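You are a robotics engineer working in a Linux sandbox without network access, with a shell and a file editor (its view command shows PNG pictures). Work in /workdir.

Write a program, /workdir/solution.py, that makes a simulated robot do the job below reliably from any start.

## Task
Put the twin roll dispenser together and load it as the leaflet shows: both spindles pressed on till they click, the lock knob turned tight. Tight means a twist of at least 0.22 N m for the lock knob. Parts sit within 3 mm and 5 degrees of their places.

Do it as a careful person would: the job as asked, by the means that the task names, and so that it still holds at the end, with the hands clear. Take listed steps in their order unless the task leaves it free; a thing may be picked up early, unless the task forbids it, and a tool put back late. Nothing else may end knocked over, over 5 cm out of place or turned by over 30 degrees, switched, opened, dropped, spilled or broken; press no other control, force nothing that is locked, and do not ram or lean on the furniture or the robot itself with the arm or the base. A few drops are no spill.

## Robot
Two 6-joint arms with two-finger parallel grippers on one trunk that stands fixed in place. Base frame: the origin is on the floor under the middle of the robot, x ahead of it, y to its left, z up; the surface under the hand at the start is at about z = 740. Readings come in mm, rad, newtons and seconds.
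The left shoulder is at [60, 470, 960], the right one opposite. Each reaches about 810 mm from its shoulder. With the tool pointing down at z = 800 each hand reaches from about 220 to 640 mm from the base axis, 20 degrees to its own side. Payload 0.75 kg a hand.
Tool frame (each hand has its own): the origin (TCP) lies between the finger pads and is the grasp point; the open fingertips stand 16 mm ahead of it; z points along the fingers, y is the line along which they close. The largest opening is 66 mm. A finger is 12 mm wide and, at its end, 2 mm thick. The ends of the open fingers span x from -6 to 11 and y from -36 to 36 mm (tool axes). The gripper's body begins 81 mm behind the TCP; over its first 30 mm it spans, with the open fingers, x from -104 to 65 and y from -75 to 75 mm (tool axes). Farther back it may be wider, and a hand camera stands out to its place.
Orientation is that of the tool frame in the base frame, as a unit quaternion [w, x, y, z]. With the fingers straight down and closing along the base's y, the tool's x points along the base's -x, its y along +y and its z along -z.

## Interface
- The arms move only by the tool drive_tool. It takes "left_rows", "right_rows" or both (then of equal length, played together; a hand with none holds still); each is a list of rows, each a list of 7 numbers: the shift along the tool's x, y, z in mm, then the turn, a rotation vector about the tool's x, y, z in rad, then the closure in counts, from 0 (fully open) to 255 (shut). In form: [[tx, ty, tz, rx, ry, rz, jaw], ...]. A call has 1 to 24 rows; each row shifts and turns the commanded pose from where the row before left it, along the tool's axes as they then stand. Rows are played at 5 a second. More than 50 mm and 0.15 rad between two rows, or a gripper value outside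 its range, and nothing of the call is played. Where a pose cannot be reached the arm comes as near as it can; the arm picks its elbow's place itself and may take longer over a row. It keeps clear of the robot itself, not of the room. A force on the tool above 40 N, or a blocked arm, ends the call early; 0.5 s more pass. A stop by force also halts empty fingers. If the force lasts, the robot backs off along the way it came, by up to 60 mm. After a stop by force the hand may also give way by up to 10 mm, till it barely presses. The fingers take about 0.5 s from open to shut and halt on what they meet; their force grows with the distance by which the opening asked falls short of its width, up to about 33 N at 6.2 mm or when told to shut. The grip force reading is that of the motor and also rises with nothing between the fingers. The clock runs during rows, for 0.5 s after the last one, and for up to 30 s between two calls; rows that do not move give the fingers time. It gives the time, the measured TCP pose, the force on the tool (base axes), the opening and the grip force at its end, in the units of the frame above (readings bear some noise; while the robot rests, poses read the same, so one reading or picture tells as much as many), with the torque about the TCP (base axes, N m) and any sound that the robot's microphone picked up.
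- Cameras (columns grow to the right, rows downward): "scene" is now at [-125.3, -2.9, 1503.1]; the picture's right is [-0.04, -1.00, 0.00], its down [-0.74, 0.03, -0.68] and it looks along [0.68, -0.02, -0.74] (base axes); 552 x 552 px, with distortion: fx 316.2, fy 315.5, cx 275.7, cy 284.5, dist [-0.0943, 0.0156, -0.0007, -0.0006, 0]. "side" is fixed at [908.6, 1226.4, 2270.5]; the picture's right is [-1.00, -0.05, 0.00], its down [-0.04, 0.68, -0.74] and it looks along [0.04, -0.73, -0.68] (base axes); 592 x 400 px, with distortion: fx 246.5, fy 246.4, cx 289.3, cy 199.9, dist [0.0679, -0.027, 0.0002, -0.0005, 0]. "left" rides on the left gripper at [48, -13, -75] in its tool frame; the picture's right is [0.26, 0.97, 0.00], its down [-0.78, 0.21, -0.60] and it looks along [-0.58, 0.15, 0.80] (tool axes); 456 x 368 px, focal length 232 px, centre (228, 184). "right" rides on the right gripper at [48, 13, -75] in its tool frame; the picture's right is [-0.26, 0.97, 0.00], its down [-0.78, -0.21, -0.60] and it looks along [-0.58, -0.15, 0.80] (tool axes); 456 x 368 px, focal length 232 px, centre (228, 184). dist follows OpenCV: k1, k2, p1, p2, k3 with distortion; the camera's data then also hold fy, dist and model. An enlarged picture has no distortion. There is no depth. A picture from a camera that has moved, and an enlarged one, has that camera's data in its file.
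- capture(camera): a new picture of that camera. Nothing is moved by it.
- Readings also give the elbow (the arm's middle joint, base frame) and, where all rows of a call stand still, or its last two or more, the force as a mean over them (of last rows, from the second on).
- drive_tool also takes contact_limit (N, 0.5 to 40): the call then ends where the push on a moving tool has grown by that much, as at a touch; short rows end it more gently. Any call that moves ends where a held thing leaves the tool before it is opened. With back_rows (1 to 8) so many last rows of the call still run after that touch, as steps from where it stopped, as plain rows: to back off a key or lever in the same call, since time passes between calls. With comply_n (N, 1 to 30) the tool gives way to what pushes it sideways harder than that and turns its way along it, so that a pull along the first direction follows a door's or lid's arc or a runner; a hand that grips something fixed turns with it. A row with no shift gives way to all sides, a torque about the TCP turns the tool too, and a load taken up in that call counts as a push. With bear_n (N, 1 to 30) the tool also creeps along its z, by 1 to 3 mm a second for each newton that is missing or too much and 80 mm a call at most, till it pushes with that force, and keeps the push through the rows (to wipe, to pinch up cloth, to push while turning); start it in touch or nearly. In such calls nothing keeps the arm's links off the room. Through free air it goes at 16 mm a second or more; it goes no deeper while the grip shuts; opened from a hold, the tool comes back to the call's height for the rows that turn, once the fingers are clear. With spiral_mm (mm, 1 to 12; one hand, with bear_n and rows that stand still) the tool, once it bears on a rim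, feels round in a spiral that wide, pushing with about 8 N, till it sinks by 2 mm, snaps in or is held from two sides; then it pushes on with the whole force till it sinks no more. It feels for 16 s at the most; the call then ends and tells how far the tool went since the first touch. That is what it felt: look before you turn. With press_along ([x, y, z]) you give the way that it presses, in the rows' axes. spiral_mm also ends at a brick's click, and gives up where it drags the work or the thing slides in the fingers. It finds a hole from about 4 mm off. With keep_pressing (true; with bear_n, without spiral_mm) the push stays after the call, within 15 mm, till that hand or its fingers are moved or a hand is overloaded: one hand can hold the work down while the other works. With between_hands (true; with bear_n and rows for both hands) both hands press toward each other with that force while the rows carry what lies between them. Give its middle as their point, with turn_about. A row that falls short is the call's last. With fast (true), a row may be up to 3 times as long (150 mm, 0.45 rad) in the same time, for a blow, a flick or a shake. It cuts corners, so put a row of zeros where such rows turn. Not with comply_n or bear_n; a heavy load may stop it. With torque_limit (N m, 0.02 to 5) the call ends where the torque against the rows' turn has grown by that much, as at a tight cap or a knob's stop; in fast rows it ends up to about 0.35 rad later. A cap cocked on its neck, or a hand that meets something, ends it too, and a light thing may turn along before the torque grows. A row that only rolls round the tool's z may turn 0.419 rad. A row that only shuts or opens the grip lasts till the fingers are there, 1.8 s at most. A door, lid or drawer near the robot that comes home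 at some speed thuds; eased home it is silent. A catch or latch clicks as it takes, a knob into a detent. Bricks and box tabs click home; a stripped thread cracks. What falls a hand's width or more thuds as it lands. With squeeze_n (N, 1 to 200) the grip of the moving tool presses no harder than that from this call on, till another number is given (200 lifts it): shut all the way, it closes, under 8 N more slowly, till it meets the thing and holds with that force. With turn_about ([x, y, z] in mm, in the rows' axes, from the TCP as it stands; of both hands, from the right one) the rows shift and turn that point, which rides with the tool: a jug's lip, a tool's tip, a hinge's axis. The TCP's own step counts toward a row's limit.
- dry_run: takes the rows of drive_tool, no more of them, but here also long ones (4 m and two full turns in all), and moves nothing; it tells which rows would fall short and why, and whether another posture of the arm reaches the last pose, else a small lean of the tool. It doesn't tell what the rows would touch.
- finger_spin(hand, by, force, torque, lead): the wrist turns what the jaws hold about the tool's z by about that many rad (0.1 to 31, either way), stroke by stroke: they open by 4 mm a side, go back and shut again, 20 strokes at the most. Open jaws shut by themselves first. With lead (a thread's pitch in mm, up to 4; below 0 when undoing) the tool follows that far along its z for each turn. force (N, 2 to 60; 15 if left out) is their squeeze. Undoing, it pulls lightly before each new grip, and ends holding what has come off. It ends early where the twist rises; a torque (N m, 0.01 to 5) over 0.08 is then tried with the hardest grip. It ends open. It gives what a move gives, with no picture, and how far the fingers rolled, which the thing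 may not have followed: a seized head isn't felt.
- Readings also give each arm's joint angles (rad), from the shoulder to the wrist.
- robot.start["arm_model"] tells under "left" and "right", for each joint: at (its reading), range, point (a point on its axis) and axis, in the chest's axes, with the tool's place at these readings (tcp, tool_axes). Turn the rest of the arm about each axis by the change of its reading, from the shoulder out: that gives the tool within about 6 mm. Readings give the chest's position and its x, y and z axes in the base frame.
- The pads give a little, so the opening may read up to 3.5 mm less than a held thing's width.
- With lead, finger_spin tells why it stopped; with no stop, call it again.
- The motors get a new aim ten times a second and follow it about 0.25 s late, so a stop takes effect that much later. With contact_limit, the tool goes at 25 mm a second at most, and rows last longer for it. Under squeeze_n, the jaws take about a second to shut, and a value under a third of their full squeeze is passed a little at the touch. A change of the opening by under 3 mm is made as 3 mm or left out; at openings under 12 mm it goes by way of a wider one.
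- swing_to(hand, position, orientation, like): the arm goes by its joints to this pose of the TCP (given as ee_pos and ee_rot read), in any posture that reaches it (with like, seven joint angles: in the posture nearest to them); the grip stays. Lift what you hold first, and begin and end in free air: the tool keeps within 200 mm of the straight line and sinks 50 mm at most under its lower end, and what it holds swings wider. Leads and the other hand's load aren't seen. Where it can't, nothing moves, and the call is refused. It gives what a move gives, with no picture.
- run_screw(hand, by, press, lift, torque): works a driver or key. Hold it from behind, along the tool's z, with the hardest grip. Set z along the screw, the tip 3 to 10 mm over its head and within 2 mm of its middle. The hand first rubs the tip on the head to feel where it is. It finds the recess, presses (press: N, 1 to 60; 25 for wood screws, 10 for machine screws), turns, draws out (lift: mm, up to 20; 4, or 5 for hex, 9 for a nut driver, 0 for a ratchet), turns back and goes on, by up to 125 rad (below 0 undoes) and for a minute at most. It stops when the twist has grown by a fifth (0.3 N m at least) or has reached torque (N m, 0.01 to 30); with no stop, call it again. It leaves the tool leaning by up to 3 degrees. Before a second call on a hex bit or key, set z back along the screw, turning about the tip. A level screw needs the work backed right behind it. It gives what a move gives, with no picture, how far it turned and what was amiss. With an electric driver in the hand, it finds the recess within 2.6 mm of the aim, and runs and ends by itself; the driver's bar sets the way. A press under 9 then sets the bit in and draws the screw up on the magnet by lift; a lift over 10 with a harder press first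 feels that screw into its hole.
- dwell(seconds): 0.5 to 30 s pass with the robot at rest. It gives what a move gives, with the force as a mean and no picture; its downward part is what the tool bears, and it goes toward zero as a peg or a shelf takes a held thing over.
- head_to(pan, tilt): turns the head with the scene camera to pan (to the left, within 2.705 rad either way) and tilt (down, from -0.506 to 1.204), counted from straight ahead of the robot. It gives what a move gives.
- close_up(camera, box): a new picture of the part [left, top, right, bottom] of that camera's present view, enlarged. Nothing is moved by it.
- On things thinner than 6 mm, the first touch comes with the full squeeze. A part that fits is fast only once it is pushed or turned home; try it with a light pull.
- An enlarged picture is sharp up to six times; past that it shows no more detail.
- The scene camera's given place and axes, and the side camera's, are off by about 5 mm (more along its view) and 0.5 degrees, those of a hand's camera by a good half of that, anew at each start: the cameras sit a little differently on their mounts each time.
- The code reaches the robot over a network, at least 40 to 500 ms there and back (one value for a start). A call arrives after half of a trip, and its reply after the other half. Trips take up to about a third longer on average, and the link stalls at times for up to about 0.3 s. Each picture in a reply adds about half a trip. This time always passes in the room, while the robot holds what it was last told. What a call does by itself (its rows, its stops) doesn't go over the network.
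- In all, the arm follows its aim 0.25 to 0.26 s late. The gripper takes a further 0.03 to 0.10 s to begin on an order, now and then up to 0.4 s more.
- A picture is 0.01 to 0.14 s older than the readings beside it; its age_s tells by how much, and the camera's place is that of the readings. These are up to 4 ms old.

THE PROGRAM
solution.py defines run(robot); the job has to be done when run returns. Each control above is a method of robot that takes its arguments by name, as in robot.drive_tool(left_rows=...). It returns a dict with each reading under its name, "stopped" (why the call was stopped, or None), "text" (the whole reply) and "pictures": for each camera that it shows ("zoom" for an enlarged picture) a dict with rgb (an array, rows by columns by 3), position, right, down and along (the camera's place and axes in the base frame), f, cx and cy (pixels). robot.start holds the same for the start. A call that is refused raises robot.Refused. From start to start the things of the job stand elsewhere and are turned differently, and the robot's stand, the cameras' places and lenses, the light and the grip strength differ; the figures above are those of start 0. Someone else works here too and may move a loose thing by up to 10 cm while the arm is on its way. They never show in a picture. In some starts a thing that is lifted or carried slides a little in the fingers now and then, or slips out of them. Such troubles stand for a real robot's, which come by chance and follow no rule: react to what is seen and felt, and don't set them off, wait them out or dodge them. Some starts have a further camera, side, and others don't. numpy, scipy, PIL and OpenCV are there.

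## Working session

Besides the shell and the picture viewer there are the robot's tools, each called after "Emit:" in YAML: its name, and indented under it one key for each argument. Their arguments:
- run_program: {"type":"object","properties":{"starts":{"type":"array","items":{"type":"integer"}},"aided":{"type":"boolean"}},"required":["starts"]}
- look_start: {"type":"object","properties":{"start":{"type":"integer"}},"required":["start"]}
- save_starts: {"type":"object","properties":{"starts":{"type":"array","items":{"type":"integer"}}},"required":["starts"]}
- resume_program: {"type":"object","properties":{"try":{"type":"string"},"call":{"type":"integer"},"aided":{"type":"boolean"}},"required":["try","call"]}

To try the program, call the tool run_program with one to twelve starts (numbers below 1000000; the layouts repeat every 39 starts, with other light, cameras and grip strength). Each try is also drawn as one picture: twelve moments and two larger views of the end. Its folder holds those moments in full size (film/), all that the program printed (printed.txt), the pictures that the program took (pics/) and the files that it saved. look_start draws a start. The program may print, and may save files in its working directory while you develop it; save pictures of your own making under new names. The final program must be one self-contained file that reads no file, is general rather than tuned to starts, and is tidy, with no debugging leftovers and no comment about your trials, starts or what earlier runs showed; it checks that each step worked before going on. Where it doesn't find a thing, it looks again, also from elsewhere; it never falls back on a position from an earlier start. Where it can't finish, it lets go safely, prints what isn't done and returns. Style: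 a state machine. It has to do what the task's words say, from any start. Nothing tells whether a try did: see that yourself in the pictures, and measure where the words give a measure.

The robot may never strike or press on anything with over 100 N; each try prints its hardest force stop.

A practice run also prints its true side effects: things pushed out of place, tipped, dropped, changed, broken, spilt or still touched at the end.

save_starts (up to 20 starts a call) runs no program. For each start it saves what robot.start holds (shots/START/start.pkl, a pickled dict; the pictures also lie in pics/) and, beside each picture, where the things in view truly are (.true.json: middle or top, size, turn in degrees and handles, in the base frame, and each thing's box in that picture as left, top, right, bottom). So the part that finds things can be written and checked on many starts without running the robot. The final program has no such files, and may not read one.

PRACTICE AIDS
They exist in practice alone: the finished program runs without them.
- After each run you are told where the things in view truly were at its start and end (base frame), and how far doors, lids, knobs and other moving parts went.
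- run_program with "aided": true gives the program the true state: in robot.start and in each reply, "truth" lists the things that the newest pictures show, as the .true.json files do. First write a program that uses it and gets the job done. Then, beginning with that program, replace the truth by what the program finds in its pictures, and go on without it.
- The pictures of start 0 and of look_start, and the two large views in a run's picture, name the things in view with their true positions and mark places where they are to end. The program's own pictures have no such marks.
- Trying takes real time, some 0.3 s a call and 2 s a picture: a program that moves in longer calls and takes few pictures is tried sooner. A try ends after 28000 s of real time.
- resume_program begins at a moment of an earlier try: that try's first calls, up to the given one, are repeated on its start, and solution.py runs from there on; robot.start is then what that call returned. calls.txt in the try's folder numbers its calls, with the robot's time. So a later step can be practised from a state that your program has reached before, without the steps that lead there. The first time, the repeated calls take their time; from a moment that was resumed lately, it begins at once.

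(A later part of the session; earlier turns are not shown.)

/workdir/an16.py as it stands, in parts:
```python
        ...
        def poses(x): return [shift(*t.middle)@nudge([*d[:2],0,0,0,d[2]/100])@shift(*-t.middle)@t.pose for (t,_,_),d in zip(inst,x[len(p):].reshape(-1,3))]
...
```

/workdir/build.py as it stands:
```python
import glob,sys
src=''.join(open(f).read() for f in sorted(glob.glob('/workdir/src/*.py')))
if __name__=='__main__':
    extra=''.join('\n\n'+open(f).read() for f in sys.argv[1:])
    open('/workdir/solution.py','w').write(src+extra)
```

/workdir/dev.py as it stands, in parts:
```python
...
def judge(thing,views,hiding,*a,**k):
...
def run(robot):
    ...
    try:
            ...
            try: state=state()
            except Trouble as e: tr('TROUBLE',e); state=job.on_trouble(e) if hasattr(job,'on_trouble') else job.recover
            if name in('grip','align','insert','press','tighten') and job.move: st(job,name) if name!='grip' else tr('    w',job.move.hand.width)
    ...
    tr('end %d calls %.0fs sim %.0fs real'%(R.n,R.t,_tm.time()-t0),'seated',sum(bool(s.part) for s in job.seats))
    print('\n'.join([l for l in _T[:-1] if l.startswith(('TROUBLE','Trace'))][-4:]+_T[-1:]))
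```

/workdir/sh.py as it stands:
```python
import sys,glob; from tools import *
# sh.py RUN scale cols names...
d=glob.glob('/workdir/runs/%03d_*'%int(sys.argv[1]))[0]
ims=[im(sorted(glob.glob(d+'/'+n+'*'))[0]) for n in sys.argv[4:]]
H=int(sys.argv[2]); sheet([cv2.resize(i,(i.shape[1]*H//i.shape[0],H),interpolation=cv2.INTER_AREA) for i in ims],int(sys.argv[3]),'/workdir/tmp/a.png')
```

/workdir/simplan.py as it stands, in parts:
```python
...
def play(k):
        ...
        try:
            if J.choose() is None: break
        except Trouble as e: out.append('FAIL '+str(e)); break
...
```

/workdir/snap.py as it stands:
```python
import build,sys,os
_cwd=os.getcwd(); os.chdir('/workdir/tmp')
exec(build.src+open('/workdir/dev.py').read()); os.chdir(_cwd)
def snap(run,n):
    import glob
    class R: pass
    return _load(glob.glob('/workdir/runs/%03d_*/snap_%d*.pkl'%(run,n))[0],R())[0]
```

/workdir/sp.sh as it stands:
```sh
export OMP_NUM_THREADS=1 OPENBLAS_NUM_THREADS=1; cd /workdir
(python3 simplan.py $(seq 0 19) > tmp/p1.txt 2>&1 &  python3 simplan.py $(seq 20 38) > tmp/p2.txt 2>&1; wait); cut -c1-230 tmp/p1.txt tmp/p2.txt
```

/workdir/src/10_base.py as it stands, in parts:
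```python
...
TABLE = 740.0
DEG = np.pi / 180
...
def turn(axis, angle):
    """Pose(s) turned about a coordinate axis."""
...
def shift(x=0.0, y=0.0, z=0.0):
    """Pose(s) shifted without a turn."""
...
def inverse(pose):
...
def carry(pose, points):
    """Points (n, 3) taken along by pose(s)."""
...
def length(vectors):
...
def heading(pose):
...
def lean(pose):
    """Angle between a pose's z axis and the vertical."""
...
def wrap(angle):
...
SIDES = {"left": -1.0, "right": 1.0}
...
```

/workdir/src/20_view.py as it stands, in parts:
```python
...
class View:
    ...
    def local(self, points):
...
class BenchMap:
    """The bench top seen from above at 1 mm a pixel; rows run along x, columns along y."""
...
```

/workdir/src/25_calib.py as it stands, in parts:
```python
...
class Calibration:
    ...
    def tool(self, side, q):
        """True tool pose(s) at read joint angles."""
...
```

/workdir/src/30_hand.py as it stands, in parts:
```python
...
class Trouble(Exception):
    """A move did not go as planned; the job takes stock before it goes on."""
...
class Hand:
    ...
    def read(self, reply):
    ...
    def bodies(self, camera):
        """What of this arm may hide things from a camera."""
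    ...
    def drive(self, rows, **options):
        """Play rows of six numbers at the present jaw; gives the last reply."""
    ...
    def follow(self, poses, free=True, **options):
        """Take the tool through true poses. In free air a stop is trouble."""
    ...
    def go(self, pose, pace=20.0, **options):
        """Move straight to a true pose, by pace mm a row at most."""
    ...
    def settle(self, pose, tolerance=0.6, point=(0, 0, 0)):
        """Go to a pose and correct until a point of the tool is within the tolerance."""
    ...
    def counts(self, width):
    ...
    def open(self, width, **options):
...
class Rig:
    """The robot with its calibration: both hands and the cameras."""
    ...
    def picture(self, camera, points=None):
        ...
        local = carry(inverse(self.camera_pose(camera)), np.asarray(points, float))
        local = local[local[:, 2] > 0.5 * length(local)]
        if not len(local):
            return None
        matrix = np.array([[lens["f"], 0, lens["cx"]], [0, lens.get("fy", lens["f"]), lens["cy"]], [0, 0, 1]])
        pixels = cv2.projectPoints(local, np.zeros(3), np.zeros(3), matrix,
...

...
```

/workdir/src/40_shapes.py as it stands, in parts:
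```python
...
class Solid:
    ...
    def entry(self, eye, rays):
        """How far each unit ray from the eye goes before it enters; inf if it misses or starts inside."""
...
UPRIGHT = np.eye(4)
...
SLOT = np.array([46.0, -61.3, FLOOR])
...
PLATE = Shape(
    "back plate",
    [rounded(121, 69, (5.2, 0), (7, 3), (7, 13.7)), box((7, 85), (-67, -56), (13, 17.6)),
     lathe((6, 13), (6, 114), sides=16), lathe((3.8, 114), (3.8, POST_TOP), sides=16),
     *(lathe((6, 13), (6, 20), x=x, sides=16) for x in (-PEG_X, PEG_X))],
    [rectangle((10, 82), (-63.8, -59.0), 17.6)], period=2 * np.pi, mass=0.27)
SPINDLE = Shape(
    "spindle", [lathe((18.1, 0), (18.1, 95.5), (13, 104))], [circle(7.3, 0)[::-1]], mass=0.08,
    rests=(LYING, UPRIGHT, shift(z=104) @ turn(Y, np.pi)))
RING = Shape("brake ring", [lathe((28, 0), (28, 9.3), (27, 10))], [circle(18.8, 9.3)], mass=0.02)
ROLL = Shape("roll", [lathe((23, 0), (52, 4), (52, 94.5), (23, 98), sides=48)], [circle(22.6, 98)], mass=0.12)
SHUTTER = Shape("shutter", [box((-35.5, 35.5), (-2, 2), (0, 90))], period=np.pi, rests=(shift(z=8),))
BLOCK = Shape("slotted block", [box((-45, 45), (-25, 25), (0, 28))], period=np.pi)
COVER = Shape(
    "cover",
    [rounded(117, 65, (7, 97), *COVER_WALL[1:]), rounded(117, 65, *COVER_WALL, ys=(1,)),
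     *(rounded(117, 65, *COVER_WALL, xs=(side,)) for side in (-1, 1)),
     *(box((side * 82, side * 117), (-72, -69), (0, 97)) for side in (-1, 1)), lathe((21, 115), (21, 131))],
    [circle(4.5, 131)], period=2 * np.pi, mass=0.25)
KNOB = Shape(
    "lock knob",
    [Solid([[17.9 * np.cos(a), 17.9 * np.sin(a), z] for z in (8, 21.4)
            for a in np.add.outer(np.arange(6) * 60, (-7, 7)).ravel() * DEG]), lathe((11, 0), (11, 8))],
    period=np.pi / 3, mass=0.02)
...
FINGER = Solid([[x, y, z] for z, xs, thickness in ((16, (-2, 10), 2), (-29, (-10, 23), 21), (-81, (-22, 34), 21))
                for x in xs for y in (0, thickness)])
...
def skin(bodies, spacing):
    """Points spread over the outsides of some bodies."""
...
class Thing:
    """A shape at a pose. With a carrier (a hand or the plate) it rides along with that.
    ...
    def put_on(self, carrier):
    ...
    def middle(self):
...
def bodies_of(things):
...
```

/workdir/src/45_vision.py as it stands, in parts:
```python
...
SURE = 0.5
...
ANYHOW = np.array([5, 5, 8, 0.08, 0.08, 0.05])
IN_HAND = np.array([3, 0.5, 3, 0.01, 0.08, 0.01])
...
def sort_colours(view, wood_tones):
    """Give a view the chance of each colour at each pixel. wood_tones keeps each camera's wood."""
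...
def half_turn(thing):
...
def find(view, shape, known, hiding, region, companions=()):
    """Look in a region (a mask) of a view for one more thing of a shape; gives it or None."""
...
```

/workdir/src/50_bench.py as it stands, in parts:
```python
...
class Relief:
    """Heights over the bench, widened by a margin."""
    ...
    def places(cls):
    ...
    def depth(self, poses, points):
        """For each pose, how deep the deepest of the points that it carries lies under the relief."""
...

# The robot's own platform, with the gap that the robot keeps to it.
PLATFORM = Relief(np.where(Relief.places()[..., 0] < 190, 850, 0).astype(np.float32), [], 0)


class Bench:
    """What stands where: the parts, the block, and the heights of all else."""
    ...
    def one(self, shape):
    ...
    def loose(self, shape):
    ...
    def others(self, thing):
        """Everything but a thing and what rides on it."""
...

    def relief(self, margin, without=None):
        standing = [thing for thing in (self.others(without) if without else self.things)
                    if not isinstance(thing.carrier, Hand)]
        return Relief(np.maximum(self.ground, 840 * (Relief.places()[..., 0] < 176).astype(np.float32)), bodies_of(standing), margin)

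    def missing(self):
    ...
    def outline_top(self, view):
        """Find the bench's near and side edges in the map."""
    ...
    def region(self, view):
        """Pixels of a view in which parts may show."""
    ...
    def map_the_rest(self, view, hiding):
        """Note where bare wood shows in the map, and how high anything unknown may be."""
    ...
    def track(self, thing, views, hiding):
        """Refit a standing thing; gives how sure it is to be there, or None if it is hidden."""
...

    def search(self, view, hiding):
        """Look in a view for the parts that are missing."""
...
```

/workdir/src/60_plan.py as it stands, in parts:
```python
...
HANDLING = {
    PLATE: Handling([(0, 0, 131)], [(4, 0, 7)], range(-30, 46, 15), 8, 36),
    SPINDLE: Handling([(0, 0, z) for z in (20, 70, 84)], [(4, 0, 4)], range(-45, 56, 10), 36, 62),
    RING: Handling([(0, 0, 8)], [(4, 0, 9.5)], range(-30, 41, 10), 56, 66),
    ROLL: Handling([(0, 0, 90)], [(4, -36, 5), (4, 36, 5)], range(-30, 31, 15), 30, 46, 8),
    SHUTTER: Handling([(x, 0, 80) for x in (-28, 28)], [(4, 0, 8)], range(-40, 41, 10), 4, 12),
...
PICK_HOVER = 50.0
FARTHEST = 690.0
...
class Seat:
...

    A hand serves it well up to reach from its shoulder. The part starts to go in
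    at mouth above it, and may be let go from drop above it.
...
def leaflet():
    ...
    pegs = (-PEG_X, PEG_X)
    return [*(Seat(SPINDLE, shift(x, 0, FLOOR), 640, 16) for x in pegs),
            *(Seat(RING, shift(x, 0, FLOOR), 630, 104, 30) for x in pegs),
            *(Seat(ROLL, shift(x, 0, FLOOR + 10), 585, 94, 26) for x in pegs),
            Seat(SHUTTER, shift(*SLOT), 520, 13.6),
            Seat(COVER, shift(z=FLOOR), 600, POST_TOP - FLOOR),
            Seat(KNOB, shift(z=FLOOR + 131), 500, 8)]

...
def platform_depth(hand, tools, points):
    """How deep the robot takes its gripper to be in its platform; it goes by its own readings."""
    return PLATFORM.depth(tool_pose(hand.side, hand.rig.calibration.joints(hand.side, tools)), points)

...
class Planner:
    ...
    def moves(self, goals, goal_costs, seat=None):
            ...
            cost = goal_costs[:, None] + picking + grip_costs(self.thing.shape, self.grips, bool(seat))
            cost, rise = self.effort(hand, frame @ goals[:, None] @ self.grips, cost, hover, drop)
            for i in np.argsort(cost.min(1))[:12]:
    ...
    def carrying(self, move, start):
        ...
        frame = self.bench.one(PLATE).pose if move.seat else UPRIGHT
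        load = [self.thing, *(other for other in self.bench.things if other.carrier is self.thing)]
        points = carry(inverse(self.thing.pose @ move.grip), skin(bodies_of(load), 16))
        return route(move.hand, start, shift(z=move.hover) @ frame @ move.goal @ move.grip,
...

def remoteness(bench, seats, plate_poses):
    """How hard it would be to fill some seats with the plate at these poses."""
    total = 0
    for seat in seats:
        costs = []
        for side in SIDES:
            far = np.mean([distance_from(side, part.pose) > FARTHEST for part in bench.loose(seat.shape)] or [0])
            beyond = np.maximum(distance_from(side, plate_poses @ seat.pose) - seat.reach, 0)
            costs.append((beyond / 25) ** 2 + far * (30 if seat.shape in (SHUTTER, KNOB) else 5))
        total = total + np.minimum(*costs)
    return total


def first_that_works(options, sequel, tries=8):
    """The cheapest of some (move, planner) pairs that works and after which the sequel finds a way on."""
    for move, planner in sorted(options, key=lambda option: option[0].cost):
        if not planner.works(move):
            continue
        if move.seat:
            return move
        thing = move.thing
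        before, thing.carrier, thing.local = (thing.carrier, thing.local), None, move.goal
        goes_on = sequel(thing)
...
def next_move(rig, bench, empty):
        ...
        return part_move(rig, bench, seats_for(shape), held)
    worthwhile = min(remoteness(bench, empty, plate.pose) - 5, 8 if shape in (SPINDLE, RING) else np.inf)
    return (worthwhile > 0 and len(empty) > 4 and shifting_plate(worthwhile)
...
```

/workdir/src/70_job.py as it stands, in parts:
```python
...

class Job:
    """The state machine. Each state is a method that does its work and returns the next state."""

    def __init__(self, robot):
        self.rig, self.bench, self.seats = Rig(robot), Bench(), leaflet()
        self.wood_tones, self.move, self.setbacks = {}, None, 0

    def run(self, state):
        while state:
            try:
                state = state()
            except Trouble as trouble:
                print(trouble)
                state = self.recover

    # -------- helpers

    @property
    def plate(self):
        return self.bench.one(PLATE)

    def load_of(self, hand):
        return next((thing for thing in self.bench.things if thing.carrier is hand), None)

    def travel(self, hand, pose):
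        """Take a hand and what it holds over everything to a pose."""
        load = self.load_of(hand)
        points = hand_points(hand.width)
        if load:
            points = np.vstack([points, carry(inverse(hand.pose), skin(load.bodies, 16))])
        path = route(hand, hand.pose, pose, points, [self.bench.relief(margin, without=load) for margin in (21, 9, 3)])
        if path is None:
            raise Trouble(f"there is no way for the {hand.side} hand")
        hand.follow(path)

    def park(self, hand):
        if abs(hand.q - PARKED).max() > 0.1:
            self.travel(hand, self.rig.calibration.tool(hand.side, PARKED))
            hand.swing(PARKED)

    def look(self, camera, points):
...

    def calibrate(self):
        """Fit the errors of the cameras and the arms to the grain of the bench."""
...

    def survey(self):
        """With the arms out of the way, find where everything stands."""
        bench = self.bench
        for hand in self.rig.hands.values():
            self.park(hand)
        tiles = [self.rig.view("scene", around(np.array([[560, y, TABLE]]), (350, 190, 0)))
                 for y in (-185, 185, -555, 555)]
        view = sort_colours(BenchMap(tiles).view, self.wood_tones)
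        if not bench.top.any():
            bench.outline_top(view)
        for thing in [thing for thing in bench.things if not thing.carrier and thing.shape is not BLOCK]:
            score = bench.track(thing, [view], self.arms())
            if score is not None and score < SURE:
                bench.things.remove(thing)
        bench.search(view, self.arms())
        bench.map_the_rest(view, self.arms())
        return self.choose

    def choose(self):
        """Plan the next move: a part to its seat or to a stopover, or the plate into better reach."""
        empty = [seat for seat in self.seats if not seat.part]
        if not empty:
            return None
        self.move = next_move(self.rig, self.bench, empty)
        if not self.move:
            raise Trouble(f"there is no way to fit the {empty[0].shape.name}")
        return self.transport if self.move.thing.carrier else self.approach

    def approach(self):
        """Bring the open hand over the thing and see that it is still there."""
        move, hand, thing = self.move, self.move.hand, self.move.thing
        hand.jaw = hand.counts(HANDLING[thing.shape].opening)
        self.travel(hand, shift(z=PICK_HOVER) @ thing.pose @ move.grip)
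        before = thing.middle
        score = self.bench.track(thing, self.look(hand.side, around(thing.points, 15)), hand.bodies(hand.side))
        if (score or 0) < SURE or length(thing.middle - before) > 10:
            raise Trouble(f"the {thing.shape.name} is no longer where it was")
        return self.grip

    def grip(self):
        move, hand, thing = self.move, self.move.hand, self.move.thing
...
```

```bash
cd /workdir && python3 - <<'E'
p='src/70_job.py'; s=open(p).read()
head=s[:s.index("class Job:")]
cal=s[s.index("    def calibrate(self):"):s.index("    def survey(self):")]
new=head+'''class Job:
    """The state machine. Each state is a method that does its work and returns the next state.

    calibrate -> survey -> check -> choose -> approach -> grip -> transport -> align -> insert
    (-> press or tighten) -> release -> survey, until all seats are filled. search looks for a
    part that the survey does not show. A Trouble leads to recover, and too many to give_up.
    """

    MOST_SETBACKS = 20

    def __init__(self, robot):
        self.rig, self.bench, self.seats = Rig(robot), Bench(), leaflet()
        self.wood_tones, self.move, self.setbacks = {}, None, 0

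    def run(self, state):
        while state:
            try:
                state = state()
            except Trouble as trouble:
                state = self.after(trouble)

    def after(self, trouble):
        print(f"Setback: {trouble}.")
        self.setbacks += 1
        return self.recover if self.setbacks < self.MOST_SETBACKS else self.give_up

    # -------- helpers

    @property
    def plate(self):
        return self.bench.one(PLATE)

    @property
    def empty(self):
        return [seat for seat in self.seats if not seat.part]

    def load_of(self, hand):
        return next((thing for thing in self.bench.things if thing.carrier is hand), None)

    def travel(self, hand, pose):
        """Take a hand and what it holds over everything to a pose, or as low over it as is free."""
        load = self.load_of(hand)
        points = hand_points(hand.width)
        reliefs = [self.bench.relief(margin, without=load) for margin in (21, 9, 3)]
        if load:
            points = np.vstack([points, carry(inverse(hand.pose), skin(self.bench.with_riders(load), 16))])
            pose = shift(z=reliefs[0].depth(pose[None], points)[0] + 25) @ pose
        path = route(hand, hand.pose, pose, points, reliefs)
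        if path is None:
            raise Trouble(f"there is no way for the {hand.side} hand")
        hand.follow(path)

    def park(self, hand):
        """Take a hand out of the scene camera's way; with a load it stays over the bench."""
        if self.load_of(hand):
            self.travel(hand, self.rig.calibration.tool(hand.side, hand.q * (0, 1, 1, 1, 1, 1)))
        elif abs(hand.q - PARKED).max() > 0.1:
            self.travel(hand, self.rig.calibration.tool(hand.side, PARKED))
            hand.swing(PARKED)

    def look(self, camera, points):
        view = self.rig.view(camera, points)
        return [sort_colours(view, self.wood_tones)] if view else []

    def arms(self):
        return [body for hand in self.rig.hands.values() for body in hand.bodies("scene")]

    def hiding(self, thing):
        return self.arms() + bodies_of(other for other in self.bench.things if other is not thing)

    def goal(self, height=0.0):
        """The pose of the moved thing at some height over its goal."""
        return shift(z=height) @ (self.plate.pose if self.move.seat else UPRIGHT) @ self.move.goal

    def tool_at(self, height):
        return self.goal(height) @ inverse(self.move.thing.local)

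    def height(self):
        return self.move.thing.middle[2] - carry(self.goal(), self.move.thing.shape.middle[None])[0, 2]

    def sink(self, height, pace):
        """Lower the held thing to a height over its goal; tells whether nothing held it up."""
        self.move.hand.go(self.tool_at(height), pace, free=False)
        self.confirm_hold()
        return self.height() < height + 4

    def feel_for_hole(self):
        hand = self.move.hand
        hand.drive([np.zeros(6)] * 2, bear_n=6, spiral_mm=5, press_along=(-hand.read_pose[2, :3]).tolist())
        hand.command = hand.read_pose

    def confirm_hold(self):
        if not holds(self.move.hand, self.move.thing):
            raise Trouble(f"the {self.move.thing.shape.name} is not in the hand")

    def inspect(self):
        """Look where the plate is and how the held thing lies in the fingers."""
        move, hand, thing = self.move, self.move.hand, self.move.thing
        points = around(np.vstack([thing.points, self.plate.points]) if move.seat else thing.points, 12)
        views = self.look(hand.side, points) + self.look("scene", points)
        if move.seat:
            score = self.bench.track(self.plate, views, self.arms())
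            if score is not None and score < SURE:
                raise Trouble("the back plate is no longer where it was")
        before, fits = thing.local, []
        for swing in (0, -12, 12, -24, 24):
            thing.local = turn(Y, swing * DEG) @ before
            fits.append((judge(thing, views, self.hiding(thing), IN_HAND, frame=hand.pose) or 0, thing.local))
            if fits[-1][0] > 0.6:
                break
        score, thing.local = max(fits, key=lambda entry: entry[0])
        if score < 0.4:
            thing.local = before
            raise Trouble(f"the {thing.shape.name} does not show in the hand")

    # -------- states

'''+cal+'''    def survey(self):
        """With the arms out of the way, find where everything stands."""
        bench = self.bench
        for hand in self.rig.hands.values():
            self.park(hand)
        tiles = [self.rig.view("scene", around(np.array([[560, y, TABLE]]), (350, 190, 0)))
                 for y in (-185, 185, -555, 555)]
        view = sort_colours(BenchMap(tiles).view, self.wood_tones)
        if not bench.top.any():
            bench.outline_top(view)
        bench.update(view, self.arms())
        return self.check if self.plate else self.search

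    def check(self):
        """See that the part that was put on last sits in its place."""
        seat = self.move and self.move.seat
        if seat and seat.part:
            part = seat.part
            views = self.look("scene", around(np.vstack([part.points, self.plate.points]), 12))
            self.bench.track(self.plate, views, self.arms())
            seen = Thing(part.shape, part.pose)
            score = judge(seen, views, self.hiding(part), ANYHOW)
        return self.choose

    def search(self):
        """Look for missing parts from above, with the hand cameras."""
        raise Trouble("a part is missing")

    def choose(self):
        """Plan the next move: a part to its seat or to a stopover, or the plate into better reach."""
        if not self.empty:
            print("The dispenser is put together and loaded.")
            return None
        shape = self.empty[0].shape
        if not self.bench.loose(shape):
            return self.search
        self.move = next_move(self.rig, self.bench, self.empty)
        if not self.move:
            raise Trouble(f"there is no way to fit the {shape.name}")
        return self.transport if self.move.thing.carrier else self.approach

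    def approach(self):
        """Bring the open hand over the thing and see that it is still there."""
        move, hand, thing = self.move, self.move.hand, self.move.thing
        hand.jaw = hand.counts(HANDLING[thing.shape].opening)
        self.travel(hand, shift(z=PICK_HOVER) @ thing.pose @ move.grip)
        before = thing.middle
        score = self.bench.track(thing, self.look(hand.side, around(thing.points, 15)), hand.bodies(hand.side))
        if (score or 0) < SURE or length(thing.middle - before) > 10:
            raise Trouble(f"the {thing.shape.name} is no longer where it was")
        return self.grip

    def grip(self):
        """Lower the fingers around the thing, step by step in case they meet something, and shut them."""
        move, hand, thing = self.move, self.move.hand, self.move.thing
        way, pick = HANDLING[thing.shape], thing.pose @ move.grip
        hand.settle(shift(z=PICK_HOVER - 10) @ pick, 2.0)
        for height in (20, 4):
            hand.go(shift(z=height) @ pick, 8)
            if hand.pose[2, 3] > pick[2, 3] + height + 6:
                raise Trouble(f"the fingers met something over the {thing.shape.name}")
        hand.settle(pick, 1.2)
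        hand.open(0, squeeze_n=way.squeeze)
        self.confirm_hold()
        thing.put_on(hand)
        thing.local = shift(y=inverse(move.grip)[1, 3] - thing.local[1, 3]) @ thing.local
        hand.load = sum(other.shape.mass for other in self.bench.things if thing in (other, other.carrier))
        return self.transport

    def transport(self):
        """Carry the thing over everything until it is right above its goal."""
        move, hand = self.move, self.move.hand
        move.grip = inverse(move.thing.local)
        path = Planner(self.rig, self.bench, move.thing).carrying(move, hand.pose)
        if path is None:
            raise Trouble(f"there is no way to carry the {move.thing.shape.name}")
        above = length(path[:, :2, 3] - path[-1, :2, 3]) < 0.1
        hand.follow(path[:above.argmax() + 1])
        self.confirm_hold()
        return self.align

    def align(self):
        """Set the thing just over its goal by what the cameras show."""
        move, hand, thing = self.move, self.move.hand, self.move.thing
        for _ in range(4):
            planned = self.tool_at(0)
            self.inspect()
            if length(carry(planned, FINGER.points) - carry(self.tool_at(0), FINGER.points)).max() > 12:
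                return self.choose
            miss = length(thing.points - carry(self.goal(move.hover), thing.shape.points)).max()
            if self.height() > move.hover + 10:
                hand.go(self.tool_at(self.height()))
            hand.settle(self.tool_at(move.hover), 0.9 if move.seat else 3.0, thing.local[:3, 3])
            if miss < 3 or not move.seat:
                break
        return self.insert

    def insert(self):
        """Lower the thing to its goal, feeling for the way in where it catches."""
        move = self.move
        if move.seat and move.thing.shape is KNOB:
            return self.tighten
        if move.seat and not self.sink(move.seat.mouth - 10, 4):
            self.feel_for_hole()
        floor = move.rise + 6 if move.rise else -2
        while (height := self.height()) > floor + 3:
            self.sink(max(height - 12, floor), 6)
            if self.height() > height - 2:
                break
        return self.press if move.seat and move.thing.shape is SPINDLE else self.release

    def press(self):
        """Push a spindle down until it clicks."""
        hand = self.move.hand
        for force in range(14, 85, 7):
            hand.load = -force / 9.81
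            reply = hand.go(self.tool_at(max(0, self.height() - 4)), 4, free=False)
            if "snap" in reply["text"] or reply["stopped"]:
                break
        hand.load = 0.0
        hand.go(self.tool_at(0), free=False)
        if "snap" not in reply["text"]:
            raise Trouble("the spindle did not click")
        return self.release

    def tighten(self):
        return self.release

    def release(self):
        move, hand, thing = self.move, self.move.hand, self.move.thing
        hand.load = 0.0
        hand.go(hand.pose, free=False)
        hand.open(HANDLING[thing.shape].opening)
        thing.put_on(self.plate if move.seat else None)
        thing.pose = self.goal()
        if move.seat:
            move.seat.part = thing
        return self.survey

    def recover(self):
        """Let go of what is not properly held, and take stock."""
        for hand in self.rig.hands.values():
            load = self.load_of(hand)
            if load and not holds(hand, load):
                self.bench.put_down(load)
                hand.load = 0.0
            if self.move and hand is self.move.hand and not self.load_of(hand):
                hand.open(HANDLING[self.move.thing.shape].opening)
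        return self.survey

    def give_up(self):
        print("Not done:", ", ".join(seat.shape.name for seat in self.empty))
        return None


def run(robot):
    job = Job(robot)
    job.run(job.calibrate)
'''
new=new.replace('''class Job:
    """The state''','''def holds(hand, thing):
    """Whether the shut fingers stand as far apart as the thing is wide."""
    return max(HANDLING[thing.shape].width - 7, 1) < hand.width < HANDLING[thing.shape].width + 7


class Job:
    """The state''')
open(p,'w').write(new)

p='src/50_bench.py'; s=open(p).read()
s=s.replace('''    def relief(self, margin, without=None):
        standing = [thing for thing in (self.others(without) if without else self.things)
                    if not isinstance(thing.carrier, Hand)]
        return Relief(np.maximum(self.ground, 840 * (Relief.places()[..., 0] < 176).astype(np.float32)), bodies_of(standing), margin)
''','''    def with_riders(self, thing):
        return bodies_of(other for other in self.things if thing in (other, other.carrier))

    def put_down(self, thing):
        """Take a thing off its carrier and let it rest on the bench below."""
        thing.put_on(None)
        rest = thing.shape.rests[0]
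        thing.pose = shift(*thing.pose[:2, 3], TABLE) @ turn(Z, heading(thing.pose @ inverse(rest))) @ rest

    def relief(self, margin, without=None):
        standing = [thing for thing in (self.others(without) if without else self.things)
                    if not isinstance(thing.carrier, Hand)]
        return Relief(np.maximum(self.ground, PLATFORM), bodies_of(standing), margin)
''')
s=s.replace('''# The robot's own platform, with the gap that the robot keeps to it.
PLATFORM = Relief(np.where(Relief.places()[..., 0] < 190, 850, 0).astype(np.float32), [], 0)''','''# The robot's own platform, and the same with the gap that the robot keeps to it.
PLATFORM = np.float32(840 * (Relief.places()[..., 0] < 176))
KEEP_OUT = Relief(np.float32(850 * (Relief.places()[..., 0] < 190)), [], 0)''')
s=s.replace('''    def search(self, view, hiding):''','''    def update(self, view, hiding):
        """Bring all that is known up to date with a map of the bench."""
        for thing in [thing for thing in self.things if not thing.carrier and thing.shape is not BLOCK]:
            score = self.track(thing, [view], hiding)
            if score is not None and score < SURE:
                if thing.shape is PLATE:
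                    self.find_plate_again(view, hiding)
                else:
                    self.things.remove(thing)
        self.search(view, hiding)
        self.map_the_rest(view, hiding)

    def find_plate_again(self, view, hiding):
        """Find the plate with all that is on it after it was shifted."""
        plate = self.one(PLATE)
        riders = [thing for thing in self.things if thing.carrier is plate]
        mark = next((rider for rider in riders if rider.shape is COVER), plate)
        companions = [(inverse(mark.pose) @ pose, solid) for pose, solid in bodies_of(riders) if mark is plate]
        found = find(view, mark.shape, self.others(plate), hiding, self.region(view), companions)
        if not found:
            raise Trouble("the back plate does not show")
        if riders and abs(wrap(heading(found.pose) - heading(mark.pose))) > np.pi / 2:
            found = half_turn(found)
        plate.pose = found.pose @ inverse(mark.pose) @ plate.pose

    def search(self, view, hiding):''')
s=s.replace("class Bench:","class Bench:").replace('''import''','import')
open(p,'w').write(s)

p='src/60_plan.py'; s=open(p).read()
s=s.replace("return PLATFORM.depth(","return KEEP_OUT.depth(")
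s=s.replace('''        load = [self.thing, *(other for other in self.bench.things if other.carrier is self.thing)]
        points = carry(inverse(self.thing.pose @ move.grip), skin(bodies_of(load), 16))''','''        points = carry(inverse(self.thing.pose @ move.grip), skin(self.bench.with_riders(self.thing), 16))''')
s=s.replace('''            cost, rise = self.effort(hand, frame @''','''            if self.thing.shape is ROLL:
                # A roll swings round to leaning fingers, so its goal has to be in reach of upright ones too.
                cost[np.ix_(distance_from(hand.side, frame @ goals) > 560, lean(self.grips) < 174 * DEG)] = np.inf
            cost, rise = self.effort(hand, frame @''')
open(p,'w').write(s)

p='dev.py'; s=open(p).read()
s=s.replace("state=job.on_trouble(e) if hasattr(job,'on_trouble') else job.recover","state=job.after(e)")
s=s.replace("    print('\\n'.join([l for l in _T","    sys_print('\\n'.join([l for l in _T").replace("_T=[]\n","_T=[]; sys_print=print\ndef print(*a): pass\n")
open(p,'w').write(s)
p='snap.py'; s=open(p).read(); s=s.replace("os.chdir(_cwd)","os.chdir(_cwd); print=sys_print"); open(p,'w').write(s)
E
cat > hook.py <<'E'
def STOP(job,name): return job.setbacks>1 or name=='insert' and job.move.thing.shape is SHUTTER
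E
./rs 20 243 choose
```

```text
/workdir/runs/020_start12/snap_243_choose.pkl choose
```

Emit:
resume_program:
  try: "020_start12"
  call: 243
  aided: true

```text
start 12: the program ran to its end; ended at 397 s after 4 calls; force stops 0; side effects: none; picture: runs/025_start12/film.png
truly, at the start (base frame, mm): back plate middle [494.0, -78.0, 811.0], turned -89.0 degrees; dispenser cover middle [511.0, -462.0, 805.0], turned -79.0 degrees; shutter middle [364.0, -320.0, 793.0], turned -88.0 degrees; brake ring middle [288.0, 151.0, 745.0], turned -76.0 degrees; pink toilet roll middle [447.0, 161.0, 789.0], turned 165.0 degrees; brake ring middle [338.0, -5.0, 745.0], turned 23.0 degrees; pink toilet roll middle [401.0, 340.0, 789.0], turned 94.0 degrees; lock knob middle [287.0, -318.0, 751.0], turned -95.0 degrees; roll spindle middle [332.0, -136.0, 758.0], turned 168.0 degrees; roll spindle middle [582.0, 329.0, 758.0], turned -162.0 degrees; slotted block middle [364.0, -320.0, 754.0], turned -88.0 degrees
truly, at the end (base frame, mm): back plate middle [341.0, -47.0, 811.0], turned -90.0 degrees; dispenser cover middle [511.0, -462.0, 805.0], turned -79.0 degrees; shutter middle [364.0, -320.0, 793.0], turned -88.0 degrees; pink toilet roll middle [344.0, 16.0, 803.0], turned 123.0 degrees; brake ring middle [343.0, -110.0, 749.0], turned -7.0 degrees; pink toilet roll middle [401.0, 340.0, 789.0], turned 94.0 degrees; lock knob middle [287.0, -318.0, 751.0], turned -95.0 degrees; roll spindle middle [342.0, -110.0, 796.0], turned -106.0 degrees; roll spindle middle [341.0, 16.0, 796.0], turned -179.0 degrees
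TROUBLE there is no way to fit the roll
TROUBLE there is no way to fit the roll
end 247 calls 392s sim 15s real seated 5
```

```bash
cd /workdir && cat runs/025_start12/trace.txt | cut -c1-200
```

```text
243 392s choose
TROUBLE there is no way to fit the roll
243 392s recover
243 392s survey
247 392s check
247 392s choose
TROUBLE there is no way to fit the roll
end 247 calls 392s sim 15s real seated 5
```

```bash
cd /workdir && python3 - <<'E'
p='src/60_plan.py'; s=open(p).read()
a=s.index("def remoteness("); b=s.index("def first_that_works(")
s=s[:a]+'''def remoteness(bench, seats, plate_poses):
    """How hard it would be to fill some seats with the plate at these poses.

    The plate can be moved again between the loading and the closing, so the closing
    counts no more than such a move while the loading is still to be done.
    """
    loading = closing = 0
    for seat in seats:
        costs = []
        for side in SIDES:
            far = np.mean([distance_from(side, part.pose) > FARTHEST for part in bench.loose(seat.shape)] or [0])
            beyond = distance_from(side, plate_poses @ seat.pose) - seat.reach
            costs.append((np.maximum(beyond + 60, 0) / 45) ** 2 + 20 * (beyond > 0)
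                         + far * {SHUTTER: 100, ROLL: 40}.get(seat.shape, 4))
        if seat.shape in (SHUTTER, COVER, KNOB):
            closing = closing + np.minimum(*costs)
        else:
            loading = loading + np.minimum(*costs)
    return closing if seats[0].shape in (SHUTTER, COVER, KNOB) else loading + np.minimum(closing, 12)


'''+s[b:]
a=s.index("    worthwhile = min(")
s=s[:a]+'''    worthwhile = min(remoteness(bench, empty, plate.pose) - 8, 12 if shape in (SPINDLE, RING) else np.inf)
    if shape is KNOB:
        return fitting() or clearing()
    return worthwhile > 0 and shifting_plate(worthwhile) or fitting() or clearing() or shifting_plate(np.inf)
'''
s=s.replace("FLOOR), 640, 16)","FLOOR), 690, 16)").replace("FLOOR), 630, 104, 30)","FLOOR), 670, 104, 30)").replace("585, 94, 26)","595, 94, 26)").replace("shift(*SLOT), 520","shift(*SLOT), 570").replace("FLOOR), 600, POST","FLOOR), 640, POST").replace("131), 500, 8)","131), 570, 8)")
s=s.replace("A hand serves it well up to reach","A hand serves it up to reach")
open(p,'w').write(s)
s=open('simplan.py').read()
s=s.replace("            if J.choose() is None: break","            if not J.empty: break\n            J.choose()")
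open('simplan.py','w').write(s)
E
time bash sp.sh
```

```text
0 10s s< s<4 r< [R> 420,-600] [r<4 270,30] r> [P>43 450,-135 0°] R> [P>3 315,75 0°] R< Sh> C> FAIL there is no way to fit the lock knob
1 6s s<3 [s<5 278,540] s< r< r<3 [P<14 360,570 0°] R< [P<12 360,90 -168°] R< Sh<4 C> FAIL there is no way to fit the lock knob
2 5s s> s<3 [r<3 330,15] r> [P>9 390,45 24°] r< R< R< Sh> C> FAIL there is no way to fit the lock knob
3 4s s> s<3 [P>11 375,120 24°] r< r< R< R< Sh< [C>4 465,-525] C> FAIL there is no way to fit the lock knob
4 6s s< s> r< [r<4 360,30] r> [P<15 450,390 0°] R< R< [P<4 420,-150 36°] Sh> C> k>
5 6s s> s< r< [r<3 330,15] r> [P<15 420,570 -36°] R< [P<12 375,-90 -144°] R< Sh> C> k>
6 6s [s>4 435,-533] s> [s>7 461,-599] s> r> [P>6 375,45 0°] r< R< [R<5 510,660] R< Sh> C> FAIL there is no way to fit the lock knob
7 7s s< [s<5 254,-18] s> r> r< [P>43 330,15 -12°] R< [R<7 405,525] R< Sh> C> k>
8 8s s> [s<5 334,60] s> r> [r<4 330,45] r> [R<4 315,-45] [P>3 435,-210 36°] R> [R<4 315,30] R> Sh> C> k>
9 6s s< s>3 r> r< [P<15 510,495 0°] R< [R<5 450,195] R< [P<9 450,-75 -108°] Sh> C> k>
10 7s s< [P<11 405,30 -23°] s< r< r< R< R< [P> 390,-525 0°] Sh> C> k>
11 8s s<3 [s>5 401,-614] s> r< [P<17 540,615 0°] r< R< [P<8 390,60 96°] R< Sh> C> FAIL there is no way to fit the lock knob
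12 6s s> [s<5 326,-135] s> r> r< [P<14 585,390 0°] R< [P<3 330,15 0°] R< Sh> C> k>
13 6s [P<11 510,540 0°] s< s< r< r< [R<5 375,330] R< [R<5 390,165] R< Sh< [C>3 375,15] C< [k>3 285,0] k<
14 4s s> s>3 r> FAIL there is no way to fit the brake ring
15 14s [s>4 420,-608] s> [s<5 435,101] s> [P>17 405,30 -132°] r< r< [R<5 390,495] R< [R<5 465,420] R< [P> 405,-60 0°] Sh> C> [k>5 465,-495] k>
16 8s [s<4 274,120] s> [s<5 319,60] s> r> r> [P>10 345,15 -168°] R< [R<5 465,540] R< Sh> C> k>
17 3s [P>8 390,30 47°] s<3 [s<4 424,600] s< r< r< R< R< Sh>3 C> FAIL there is no way to fit the lock knob
18 7s s< [s<5 299,499] s< r< r<3 [P<14 435,600 0°] R< R< [P<5 420,-30 -11°] Sh> C> FAIL there is no way to fit the lock knob
19 5s s< s> r< [r<4 345,30] r> [P>7 375,45 0°] R< R< Sh> C> FAIL there is no way to fit the lock knob
20 6s s< [s<7 420,101] s>4 r< [r<4 285,60] r> [P>14 330,180 -12°] R< [P<3 330,15 0°] R< Sh> C> k>
21 4s s< [s>7 394,-705] s> r> [P>4 330,15 0°] r< R< R< Sh> C> k>
22 5s s> s> r> [r<5 330,15] r> [P>13 375,105 0°] R< [P<4 375,-90 0°] [R<5 555,510] R< Sh> C> k>
23 4s s< [s>6 390,-518] [P>8 330,30 95°] s> r< r< R< R< Sh> C> k>
24 5s s< [s<5 254,11] s> r> r> [P>3 330,15 0°] R< R< Sh> C> k>
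25 4s s> [s<5 364,45] s> r> [P>5 330,-15 0°] r>3 R< R< Sh> C> k>
26 4s s< [s<5 390,337] s< r< [P>8 345,15 84°] r< R< R< Sh> C> k>
27 4s s> [P>5 360,0 -12°] [s<4 465,473] s< r< r< R< R< Sh> C> k>
28 4s [P>8 375,0 72°] s< [s<4 315,563] s< r< r< R< [R<5 405,525] R< Sh> C> [k>4 480,-270] k>
29 4s s< [s<5 269,-18] s> r> [P>13 375,15 155°] r< R< R< Sh> C> k>
30 8s s<3 [s>4 431,-285] s> r< [r<3 330,15] r> [R<4 345,-15] [P>16 435,150 36°] R< [P<10 375,-90 132°] R< Sh> C> k>
31 5s s> s>4 [r<3 315,15] r> [P>9 345,15 143°] r< R< [R<5 420,330] R< Sh> C> k>
32 6s s<4 [s<11 360,146] s> r> r< [P<14 360,225 0°] R< R< [P<5 465,-120 23°] Sh> C> [k<4 270,-30] k>
33 5s s< [s<4 435,578] s< r< [P<8 345,15 -108°] r< R< R< Sh> C> k>
34 3s s< s< [P<9 360,45 95°] r< r< R< R< Sh> C> FAIL there is no way to fit the lock knob
35 4s s< s> [P>7 375,30 -12°] r< r< R< [R<5 465,285] R< Sh> C> FAIL there is no way to fit the lock knob
36 7s s> [R< 435,525] [s<10 394,-74] s> r> [r<5 345,15] r> [P>13 420,90 0°] R< R< [P>3 405,-120 12°] Sh> C> k>
37 3s s> s< [P<14 360,75 -168°] r< r< R< R< Sh> C> FAIL there is no way to fit the lock knob
38 4s [P<10 480,630 0°] s< s< r< r< R< R< Sh<4 [C>3 420,45] C< [k>3 315,0] k<
real	2m11.571s
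user	3m23.013s
sys	0m18.001s
```

```bash
cd /workdir && python3 - <<'E'
p='src/60_plan.py'; s=open(p).read()
s=s.replace("far * {SHUTTER: 100, ROLL: 40}.get(seat.shape, 4))","far * {SHUTTER: 100, ROLL: 40, KNOB: 20, COVER: 10}.get(seat.shape, 4))")
s=s.replace("else loading + np.minimum(closing, 12)","else loading + np.minimum(closing, 12 + closing / 40)")
open(p,'w').write(s)
E
cat > hook.py <<'E'
def STOP(job,name): return job.setbacks>1 or name=='insert' and job.move.thing.shape is SHUTTER
E
./rs 20 243 choose; (bash sp.sh > tmp/sp.txt 2>&1 &)
```

```text
/workdir/runs/020_start12/snap_243_choose.pkl choose
```

Emit:
resume_program:
  try: "020_start12"
  call: 243
  aided: true

```text
start 12: the program ran to its end; ended at 426 s after 14 calls; force stops 0; side effects: none; picture: runs/026_start12/film.png
truly, at the start (base frame, mm): back plate middle [494.0, -78.0, 811.0], turned -89.0 degrees; dispenser cover middle [511.0, -462.0, 805.0], turned -79.0 degrees; shutter middle [364.0, -320.0, 793.0], turned -88.0 degrees; brake ring middle [288.0, 151.0, 745.0], turned -76.0 degrees; pink toilet roll middle [447.0, 161.0, 789.0], turned 165.0 degrees; brake ring middle [338.0, -5.0, 745.0], turned 23.0 degrees; pink toilet roll middle [401.0, 340.0, 789.0], turned 94.0 degrees; lock knob middle [287.0, -318.0, 751.0], turned -95.0 degrees; roll spindle middle [332.0, -136.0, 758.0], turned 168.0 degrees; roll spindle middle [582.0, 329.0, 758.0], turned -162.0 degrees; slotted block middle [364.0, -320.0, 754.0], turned -88.0 degrees
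truly, at the end (base frame, mm): back plate middle [341.0, -47.0, 811.0], turned -90.0 degrees; dispenser cover middle [511.0, -462.0, 805.0], turned -79.0 degrees; shutter middle [364.0, -320.0, 793.0], turned -88.0 degrees; pink toilet roll middle [344.0, 16.0, 803.0], turned 123.0 degrees; brake ring middle [343.0, -110.0, 749.0], turned -7.0 degrees; pink toilet roll middle [401.0, 340.0, 789.0], turned 94.0 degrees; lock knob middle [287.0, -318.0, 751.0], turned -95.0 degrees; roll spindle middle [342.0, -110.0, 796.0], turned -106.0 degrees; roll spindle middle [341.0, 16.0, 796.0], turned -179.0 degrees; slotted block middle [364.0, -320.0, 754.0], turned -88.0 degrees; dispenser leaflet middle [758.0, -55.0, 873.0], turned -105.0 degrees
TROUBLE the back plate is no longer where it was
TROUBLE the back plate is no longer where it was
end 257 calls 425s sim 28s real seated 5
```

```bash
cd /workdir && cat runs/026_start12/trace.txt | cut -c1-200; grep -c . tmp/sp.txt; grep FAIL tmp/sp.txt
```

```text
243 392s choose
243 392s approach back plate right spot [345.  45.] cost 13.3 pitch 15->15 rise 0
   fit back plate ['r'] None [-0.37 -0.23  0.  ] [ 0.   0.  -0.1]
TROUBLE the back plate is no longer where it was
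246 402s recover
247 403s survey
254 413s check
254 413s choose
254 413s approach back plate right spot [345.  45.] cost 13.3 pitch 15->15 rise 0
   fit back plate ['r'] None [0.23 0.05 0.  ] [0.   0.   0.21]
TROUBLE the back plate is no longer where it was
end 257 calls 425s sim 28s real seated 5
0
```

```bash
cd /workdir && python3 sh.py 26 420 2 v_246 v_25; cat tmp/p1.txt tmp/p2.txt | grep FAIL
```

```text
0 11s s< s<4 r< [R> 420,-600] [r<4 270,30] r> [P>43 450,-135 0°] R> [P>3 315,75 0°] R< Sh> C> FAIL there is no way to fit the lock knob
1 7s s<3 [s<5 278,540] s< r< r<3 [P<17 360,570 0°] R< [P<12 360,90 -168°] R< Sh<4 C> FAIL there is no way to fit the lock knob
```

View /workdir/tmp/a.png

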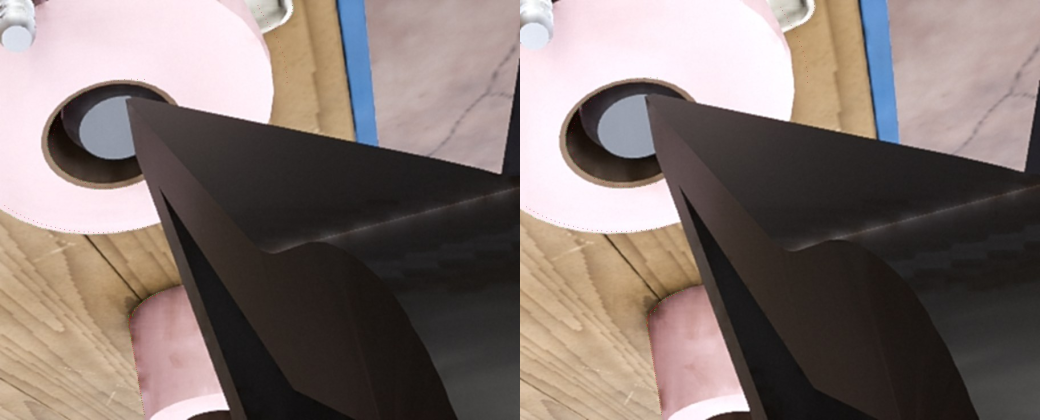

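```bash
cd /workdir && python3 - <<'E'
p='src/30_hand.py'; s=open(p).read()
s=s.replace('''        local = local[local[:, 2] > 0.5 * length(local)]
        if not len(local):
            return None
''','''        local[:, 2] = np.maximum(local[:, 2], 0.58 * length(local[:, :2]))
''')
open(p,'w').write(s)
E
./rs 20 243 choose
```

```text
/workdir/runs/020_start12/snap_243_choose.pkl choose
```

Emit:
resume_program:
  try: "020_start12"
  call: 243
  aided: true

```text
start 12: the program ran to its end; ended at 575 s after 101 calls; force stops 0; side effects: dp shutter is still touched; picture: runs/027_start12/film.png
truly, at the start (base frame, mm): back plate middle [494.0, -78.0, 811.0], turned -89.0 degrees; dispenser cover middle [511.0, -462.0, 805.0], turned -79.0 degrees; shutter middle [364.0, -320.0, 793.0], turned -88.0 degrees; brake ring middle [288.0, 151.0, 745.0], turned -76.0 degrees; pink toilet roll middle [447.0, 161.0, 789.0], turned 165.0 degrees; brake ring middle [338.0, -5.0, 745.0], turned 23.0 degrees; pink toilet roll middle [401.0, 340.0, 789.0], turned 94.0 degrees; lock knob middle [287.0, -318.0, 751.0], turned -95.0 degrees; roll spindle middle [332.0, -136.0, 758.0], turned 168.0 degrees; roll spindle middle [582.0, 329.0, 758.0], turned -162.0 degrees; slotted block middle [364.0, -320.0, 754.0], turned -88.0 degrees
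truly, at the end (base frame, mm): back plate middle [357.0, -93.0, 811.0], turned -90.0 degrees; dispenser cover middle [511.0, -462.0, 805.0], turned -79.0 degrees; shutter middle [295.0, -153.0, 924.0], turned -90.0 degrees; pink toilet roll middle [359.0, -30.0, 803.0], turned 123.0 degrees; pink toilet roll middle [360.0, -155.0, 803.0], turned 19.0 degrees; lock knob middle [287.0, -318.0, 751.0], turned -95.0 degrees; roll spindle middle [358.0, -156.0, 796.0], turned -106.0 degrees; roll spindle middle [357.0, -30.0, 796.0], turned -179.0 degrees; slotted block middle [361.0, -320.0, 754.0], turned -87.0 degrees
TROUBLE the shutter is no longer where it was
TROUBLE there is no way to fit the shutter
end 344 calls 575s sim 179s real seated 6
```

```bash
cd /workdir && cat runs/027_start12/trace.txt | cut -c1-200; grep -c . tmp/sp.txt; grep FAIL tmp/sp.txt
```

```text
243 392s choose
243 392s approach back plate right spot [345.  45.] cost 13.3 pitch 15->15 rise 0
   fit back plate ['r'] 0.87 [0.27 0.33 0.  ] [0.   0.   0.29]
246 402s grip
    w 7.00
251 410s transport
252 413s align
   fit back plate ['r', 's'] 0.92 [-0.38 -0.14  0.37] [ 0.08 -0.09 -0.45]
    align rel [ 0.8  1.4 12.5] [ 0.3 -0.1 -0. ] F [0.42, 1.07, -1.26] w 7.00
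256 417s insert
    sink 0 True rel [-1.4 -2.4  0. ] [-0.1  0.1  0.4] F [-0.05, 0.4, -1.2] w 7.00
    insert rel [-1.4 -2.4  0. ] [-0.1  0.1  0.4] F [-0.05, 0.4, -1.2] w 7.00
257 419s release
259 422s survey
   fit back plate ['s'] 0.78 [-1.58  1.9   0.  ] [0.   0.   0.28]
266 432s check
266 432s choose
266 432s approach roll left seat cost 0.6 pitch 0->0 rise 16
   fit roll ['l'] 0.95 [-0.25 -0.54  0.  ] [ 0.  0. -0.]
269 442s grip
    w 29.40
274 451s transport
275 456s align
   fit back plate ['l', 's'] 0.81 [-0.14  0.07  0.  ] [ 0.    0.   -0.02]
   fit roll ['l', 's'] 0.77 [-0.25 -0.    0.92] [-0.05  0.31  0.  ]
   fit back plate ['l', 's'] 0.81 [-0.  -0.1  0. ] [0.   0.   0.04]
   fit roll ['l', 's'] 0.73 [-0.08 -0.06 -0.19] [ 0.11 -0.06 -0.  ]
    align rel [ -0.4   0.6 100.8] [0.1 0.1 0.1] F [-1.9, 4.18, -1.47] w 28.20
282 462s insert
    sink 84 True rel [ 0.8  1.4 81.8] [ 0.  -0.   0.3] F [2.79, -4.54, 1.53] w 27.80
    sink 70 True rel [ 0.8  2.2 69.2] [ 0.2 -0.2  0.2] F [1.94, -3.01, 1.72] w 27.80
    sink 57 True rel [ 0.5  2.2 59.2] [ 0.2 -0.2  0.2] F [1.66, -1.27, 2.11] w 27.80
    sink 47 True rel [ 0.7  2.3 50. ] [ 0.1 -0.1  0. ] F [1.46, -1.57, 1.94] w 27.80
    sink 38 True rel [-0.3  2.1 37.2] [ 0.1 -0.1  0.3] F [1.82, -2.69, 1.31] w 27.80
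    sink 25 True rel [ 0.4  1.9 27.7] [ 0.1 -0.5  0.2] F [1.73, -1.6, 2.01] w 27.80
    sink 22 True rel [ 2.1  1.2 23.8] [ 0.1 -0.5  0. ] F [-2.93, 7.03, -1.02] w 27.80
    insert rel [ 2.1  1.2 23.8] [ 0.1 -0.5  0. ] F [-2.93, 7.03, -1.02] w 27.80
289 475s release
291 478s survey
298 488s check
   fit back plate ['s'] 0.66 [2.33 0.08 0.  ] [ 0.    0.   -0.03]
   fit roll ['s'] 0.81 [ 4.71  1.27 -4.98] [-0.57 -0.6   0.  ]
299 488s choose
299 488s approach back plate right spot [360. -90.] cost 1.4 pitch 15->15 rise 0
   fit back plate ['r'] 0.84 [-2.49 -0.09  0.  ] [0.   0.   0.26]
302 501s grip
    w 7.00
307 509s transport
308 512s align
   fit back plate ['r', 's'] 0.91 [ 0.36  2.23 -0.  ] [ 2.25 -1.    0.26]
    align rel [ 0.   0.2 11.1] [-0.3 -0.1 -0.3] F [0.36, 1.21, -2.25] w 7.00
312 516s insert
    sink -1 True rel [ 1.1 -0.5  0.1] [-0.2 -0.3  0.1] F [0.59, 0.76, -1.0] w 7.00
    insert rel [ 1.1 -0.5  0.1] [-0.2 -0.3  0.1] F [0.59, 0.76, -1.0] w 7.00
313 518s release
315 521s survey
322 531s check
322 531s choose
322 531s approach shutter right seat cost 0.4 pitch 29->30 rise 0
   fit shutter ['r'] 0.74 [ 0.87 10.    0.08] [ 0.04 -1.04 -0.5 ]
TROUBLE the shutter is no longer where it was
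325 541s recover
326 543s survey
   fit shutter ['s'] 0.91 [ -0.45 -10.18  -0.1 ] [-0.02  0.52  0.37]
333 552s check
333 552s choose
333 552s approach shutter right seat cost 0.4 pitch 29->30 rise 0
   fit shutter ['r'] 0.78 [0.28 9.2  0.06] [ 0.01 -0.61 -0.42]
336 563s grip
    w 2.90
341 571s transport
342 575s align
   fit back plate ['r', 's'] 0.81 [-0.03  0.04  0.  ] [0.   0.   0.13]
   fit shutter ['r', 's'] 0.23 [-0.77  0.51 -2.11] [ 2.04 -1.33 -1.5 ]
   fit shutter ['r', 's'] 0.24 [ 0.02 -0.31  4.72] [-3.11 -0.58 -0.22]
   fit shutter ['r', 's'] 0.81 [-0.18 -5.55 -7.81] [10.91 -0.78 -0.26]
    align rel [-14.9   0.6 135.2] [-0.9  1.3 -0.3] F [-4.0, -8.48, -1.39] w 2.90
344 575s choose
TROUBLE there is no way to fit the shutter
end 344 calls 575s sim 179s real seated 6
39
0 11s s< s<4 r< [R> 420,-600] [r<4 270,30] r> [P>43 450,-135 0°] R> [P>3 315,75 0°] R< Sh> C> FAIL there is no way to fit the lock knob
1 7s s<3 [s<5 278,540] s< r< r<3 [P<17 360,570 0°] R< [P<12 360,90 -168°] R< Sh<4 C> FAIL there is no way to fit the lock knob
11 7s s<3 [s>5 401,-614] s> r< [P<20 540,615 0°] r< R< [P<8 390,60 96°] R< Sh> C> FAIL there is no way to fit the lock knob
13 17s s< [s<5 289,105] s>3 r< [r<5 285,-30] r>3 [P<16 435,285 0°] [R<5 315,105] R< [P<7 390,-15 119°] [R<5 315,435] R< FAIL there is no way to fit the shutter
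14 4s s> s>3 r> FAIL there is no way to fit the brake ring
17 3s [P>8 390,30 47°] s<3 [s<4 424,600] s< r< r< R< R< Sh>3 C> FAIL there is no way to fit the lock knob
18 6s s< [s<5 299,499] s< r< r<3 [P<17 435,600 0°] R< R< [P<5 420,-30 -11°] Sh> C> FAIL there is no way to fit the lock knob
```

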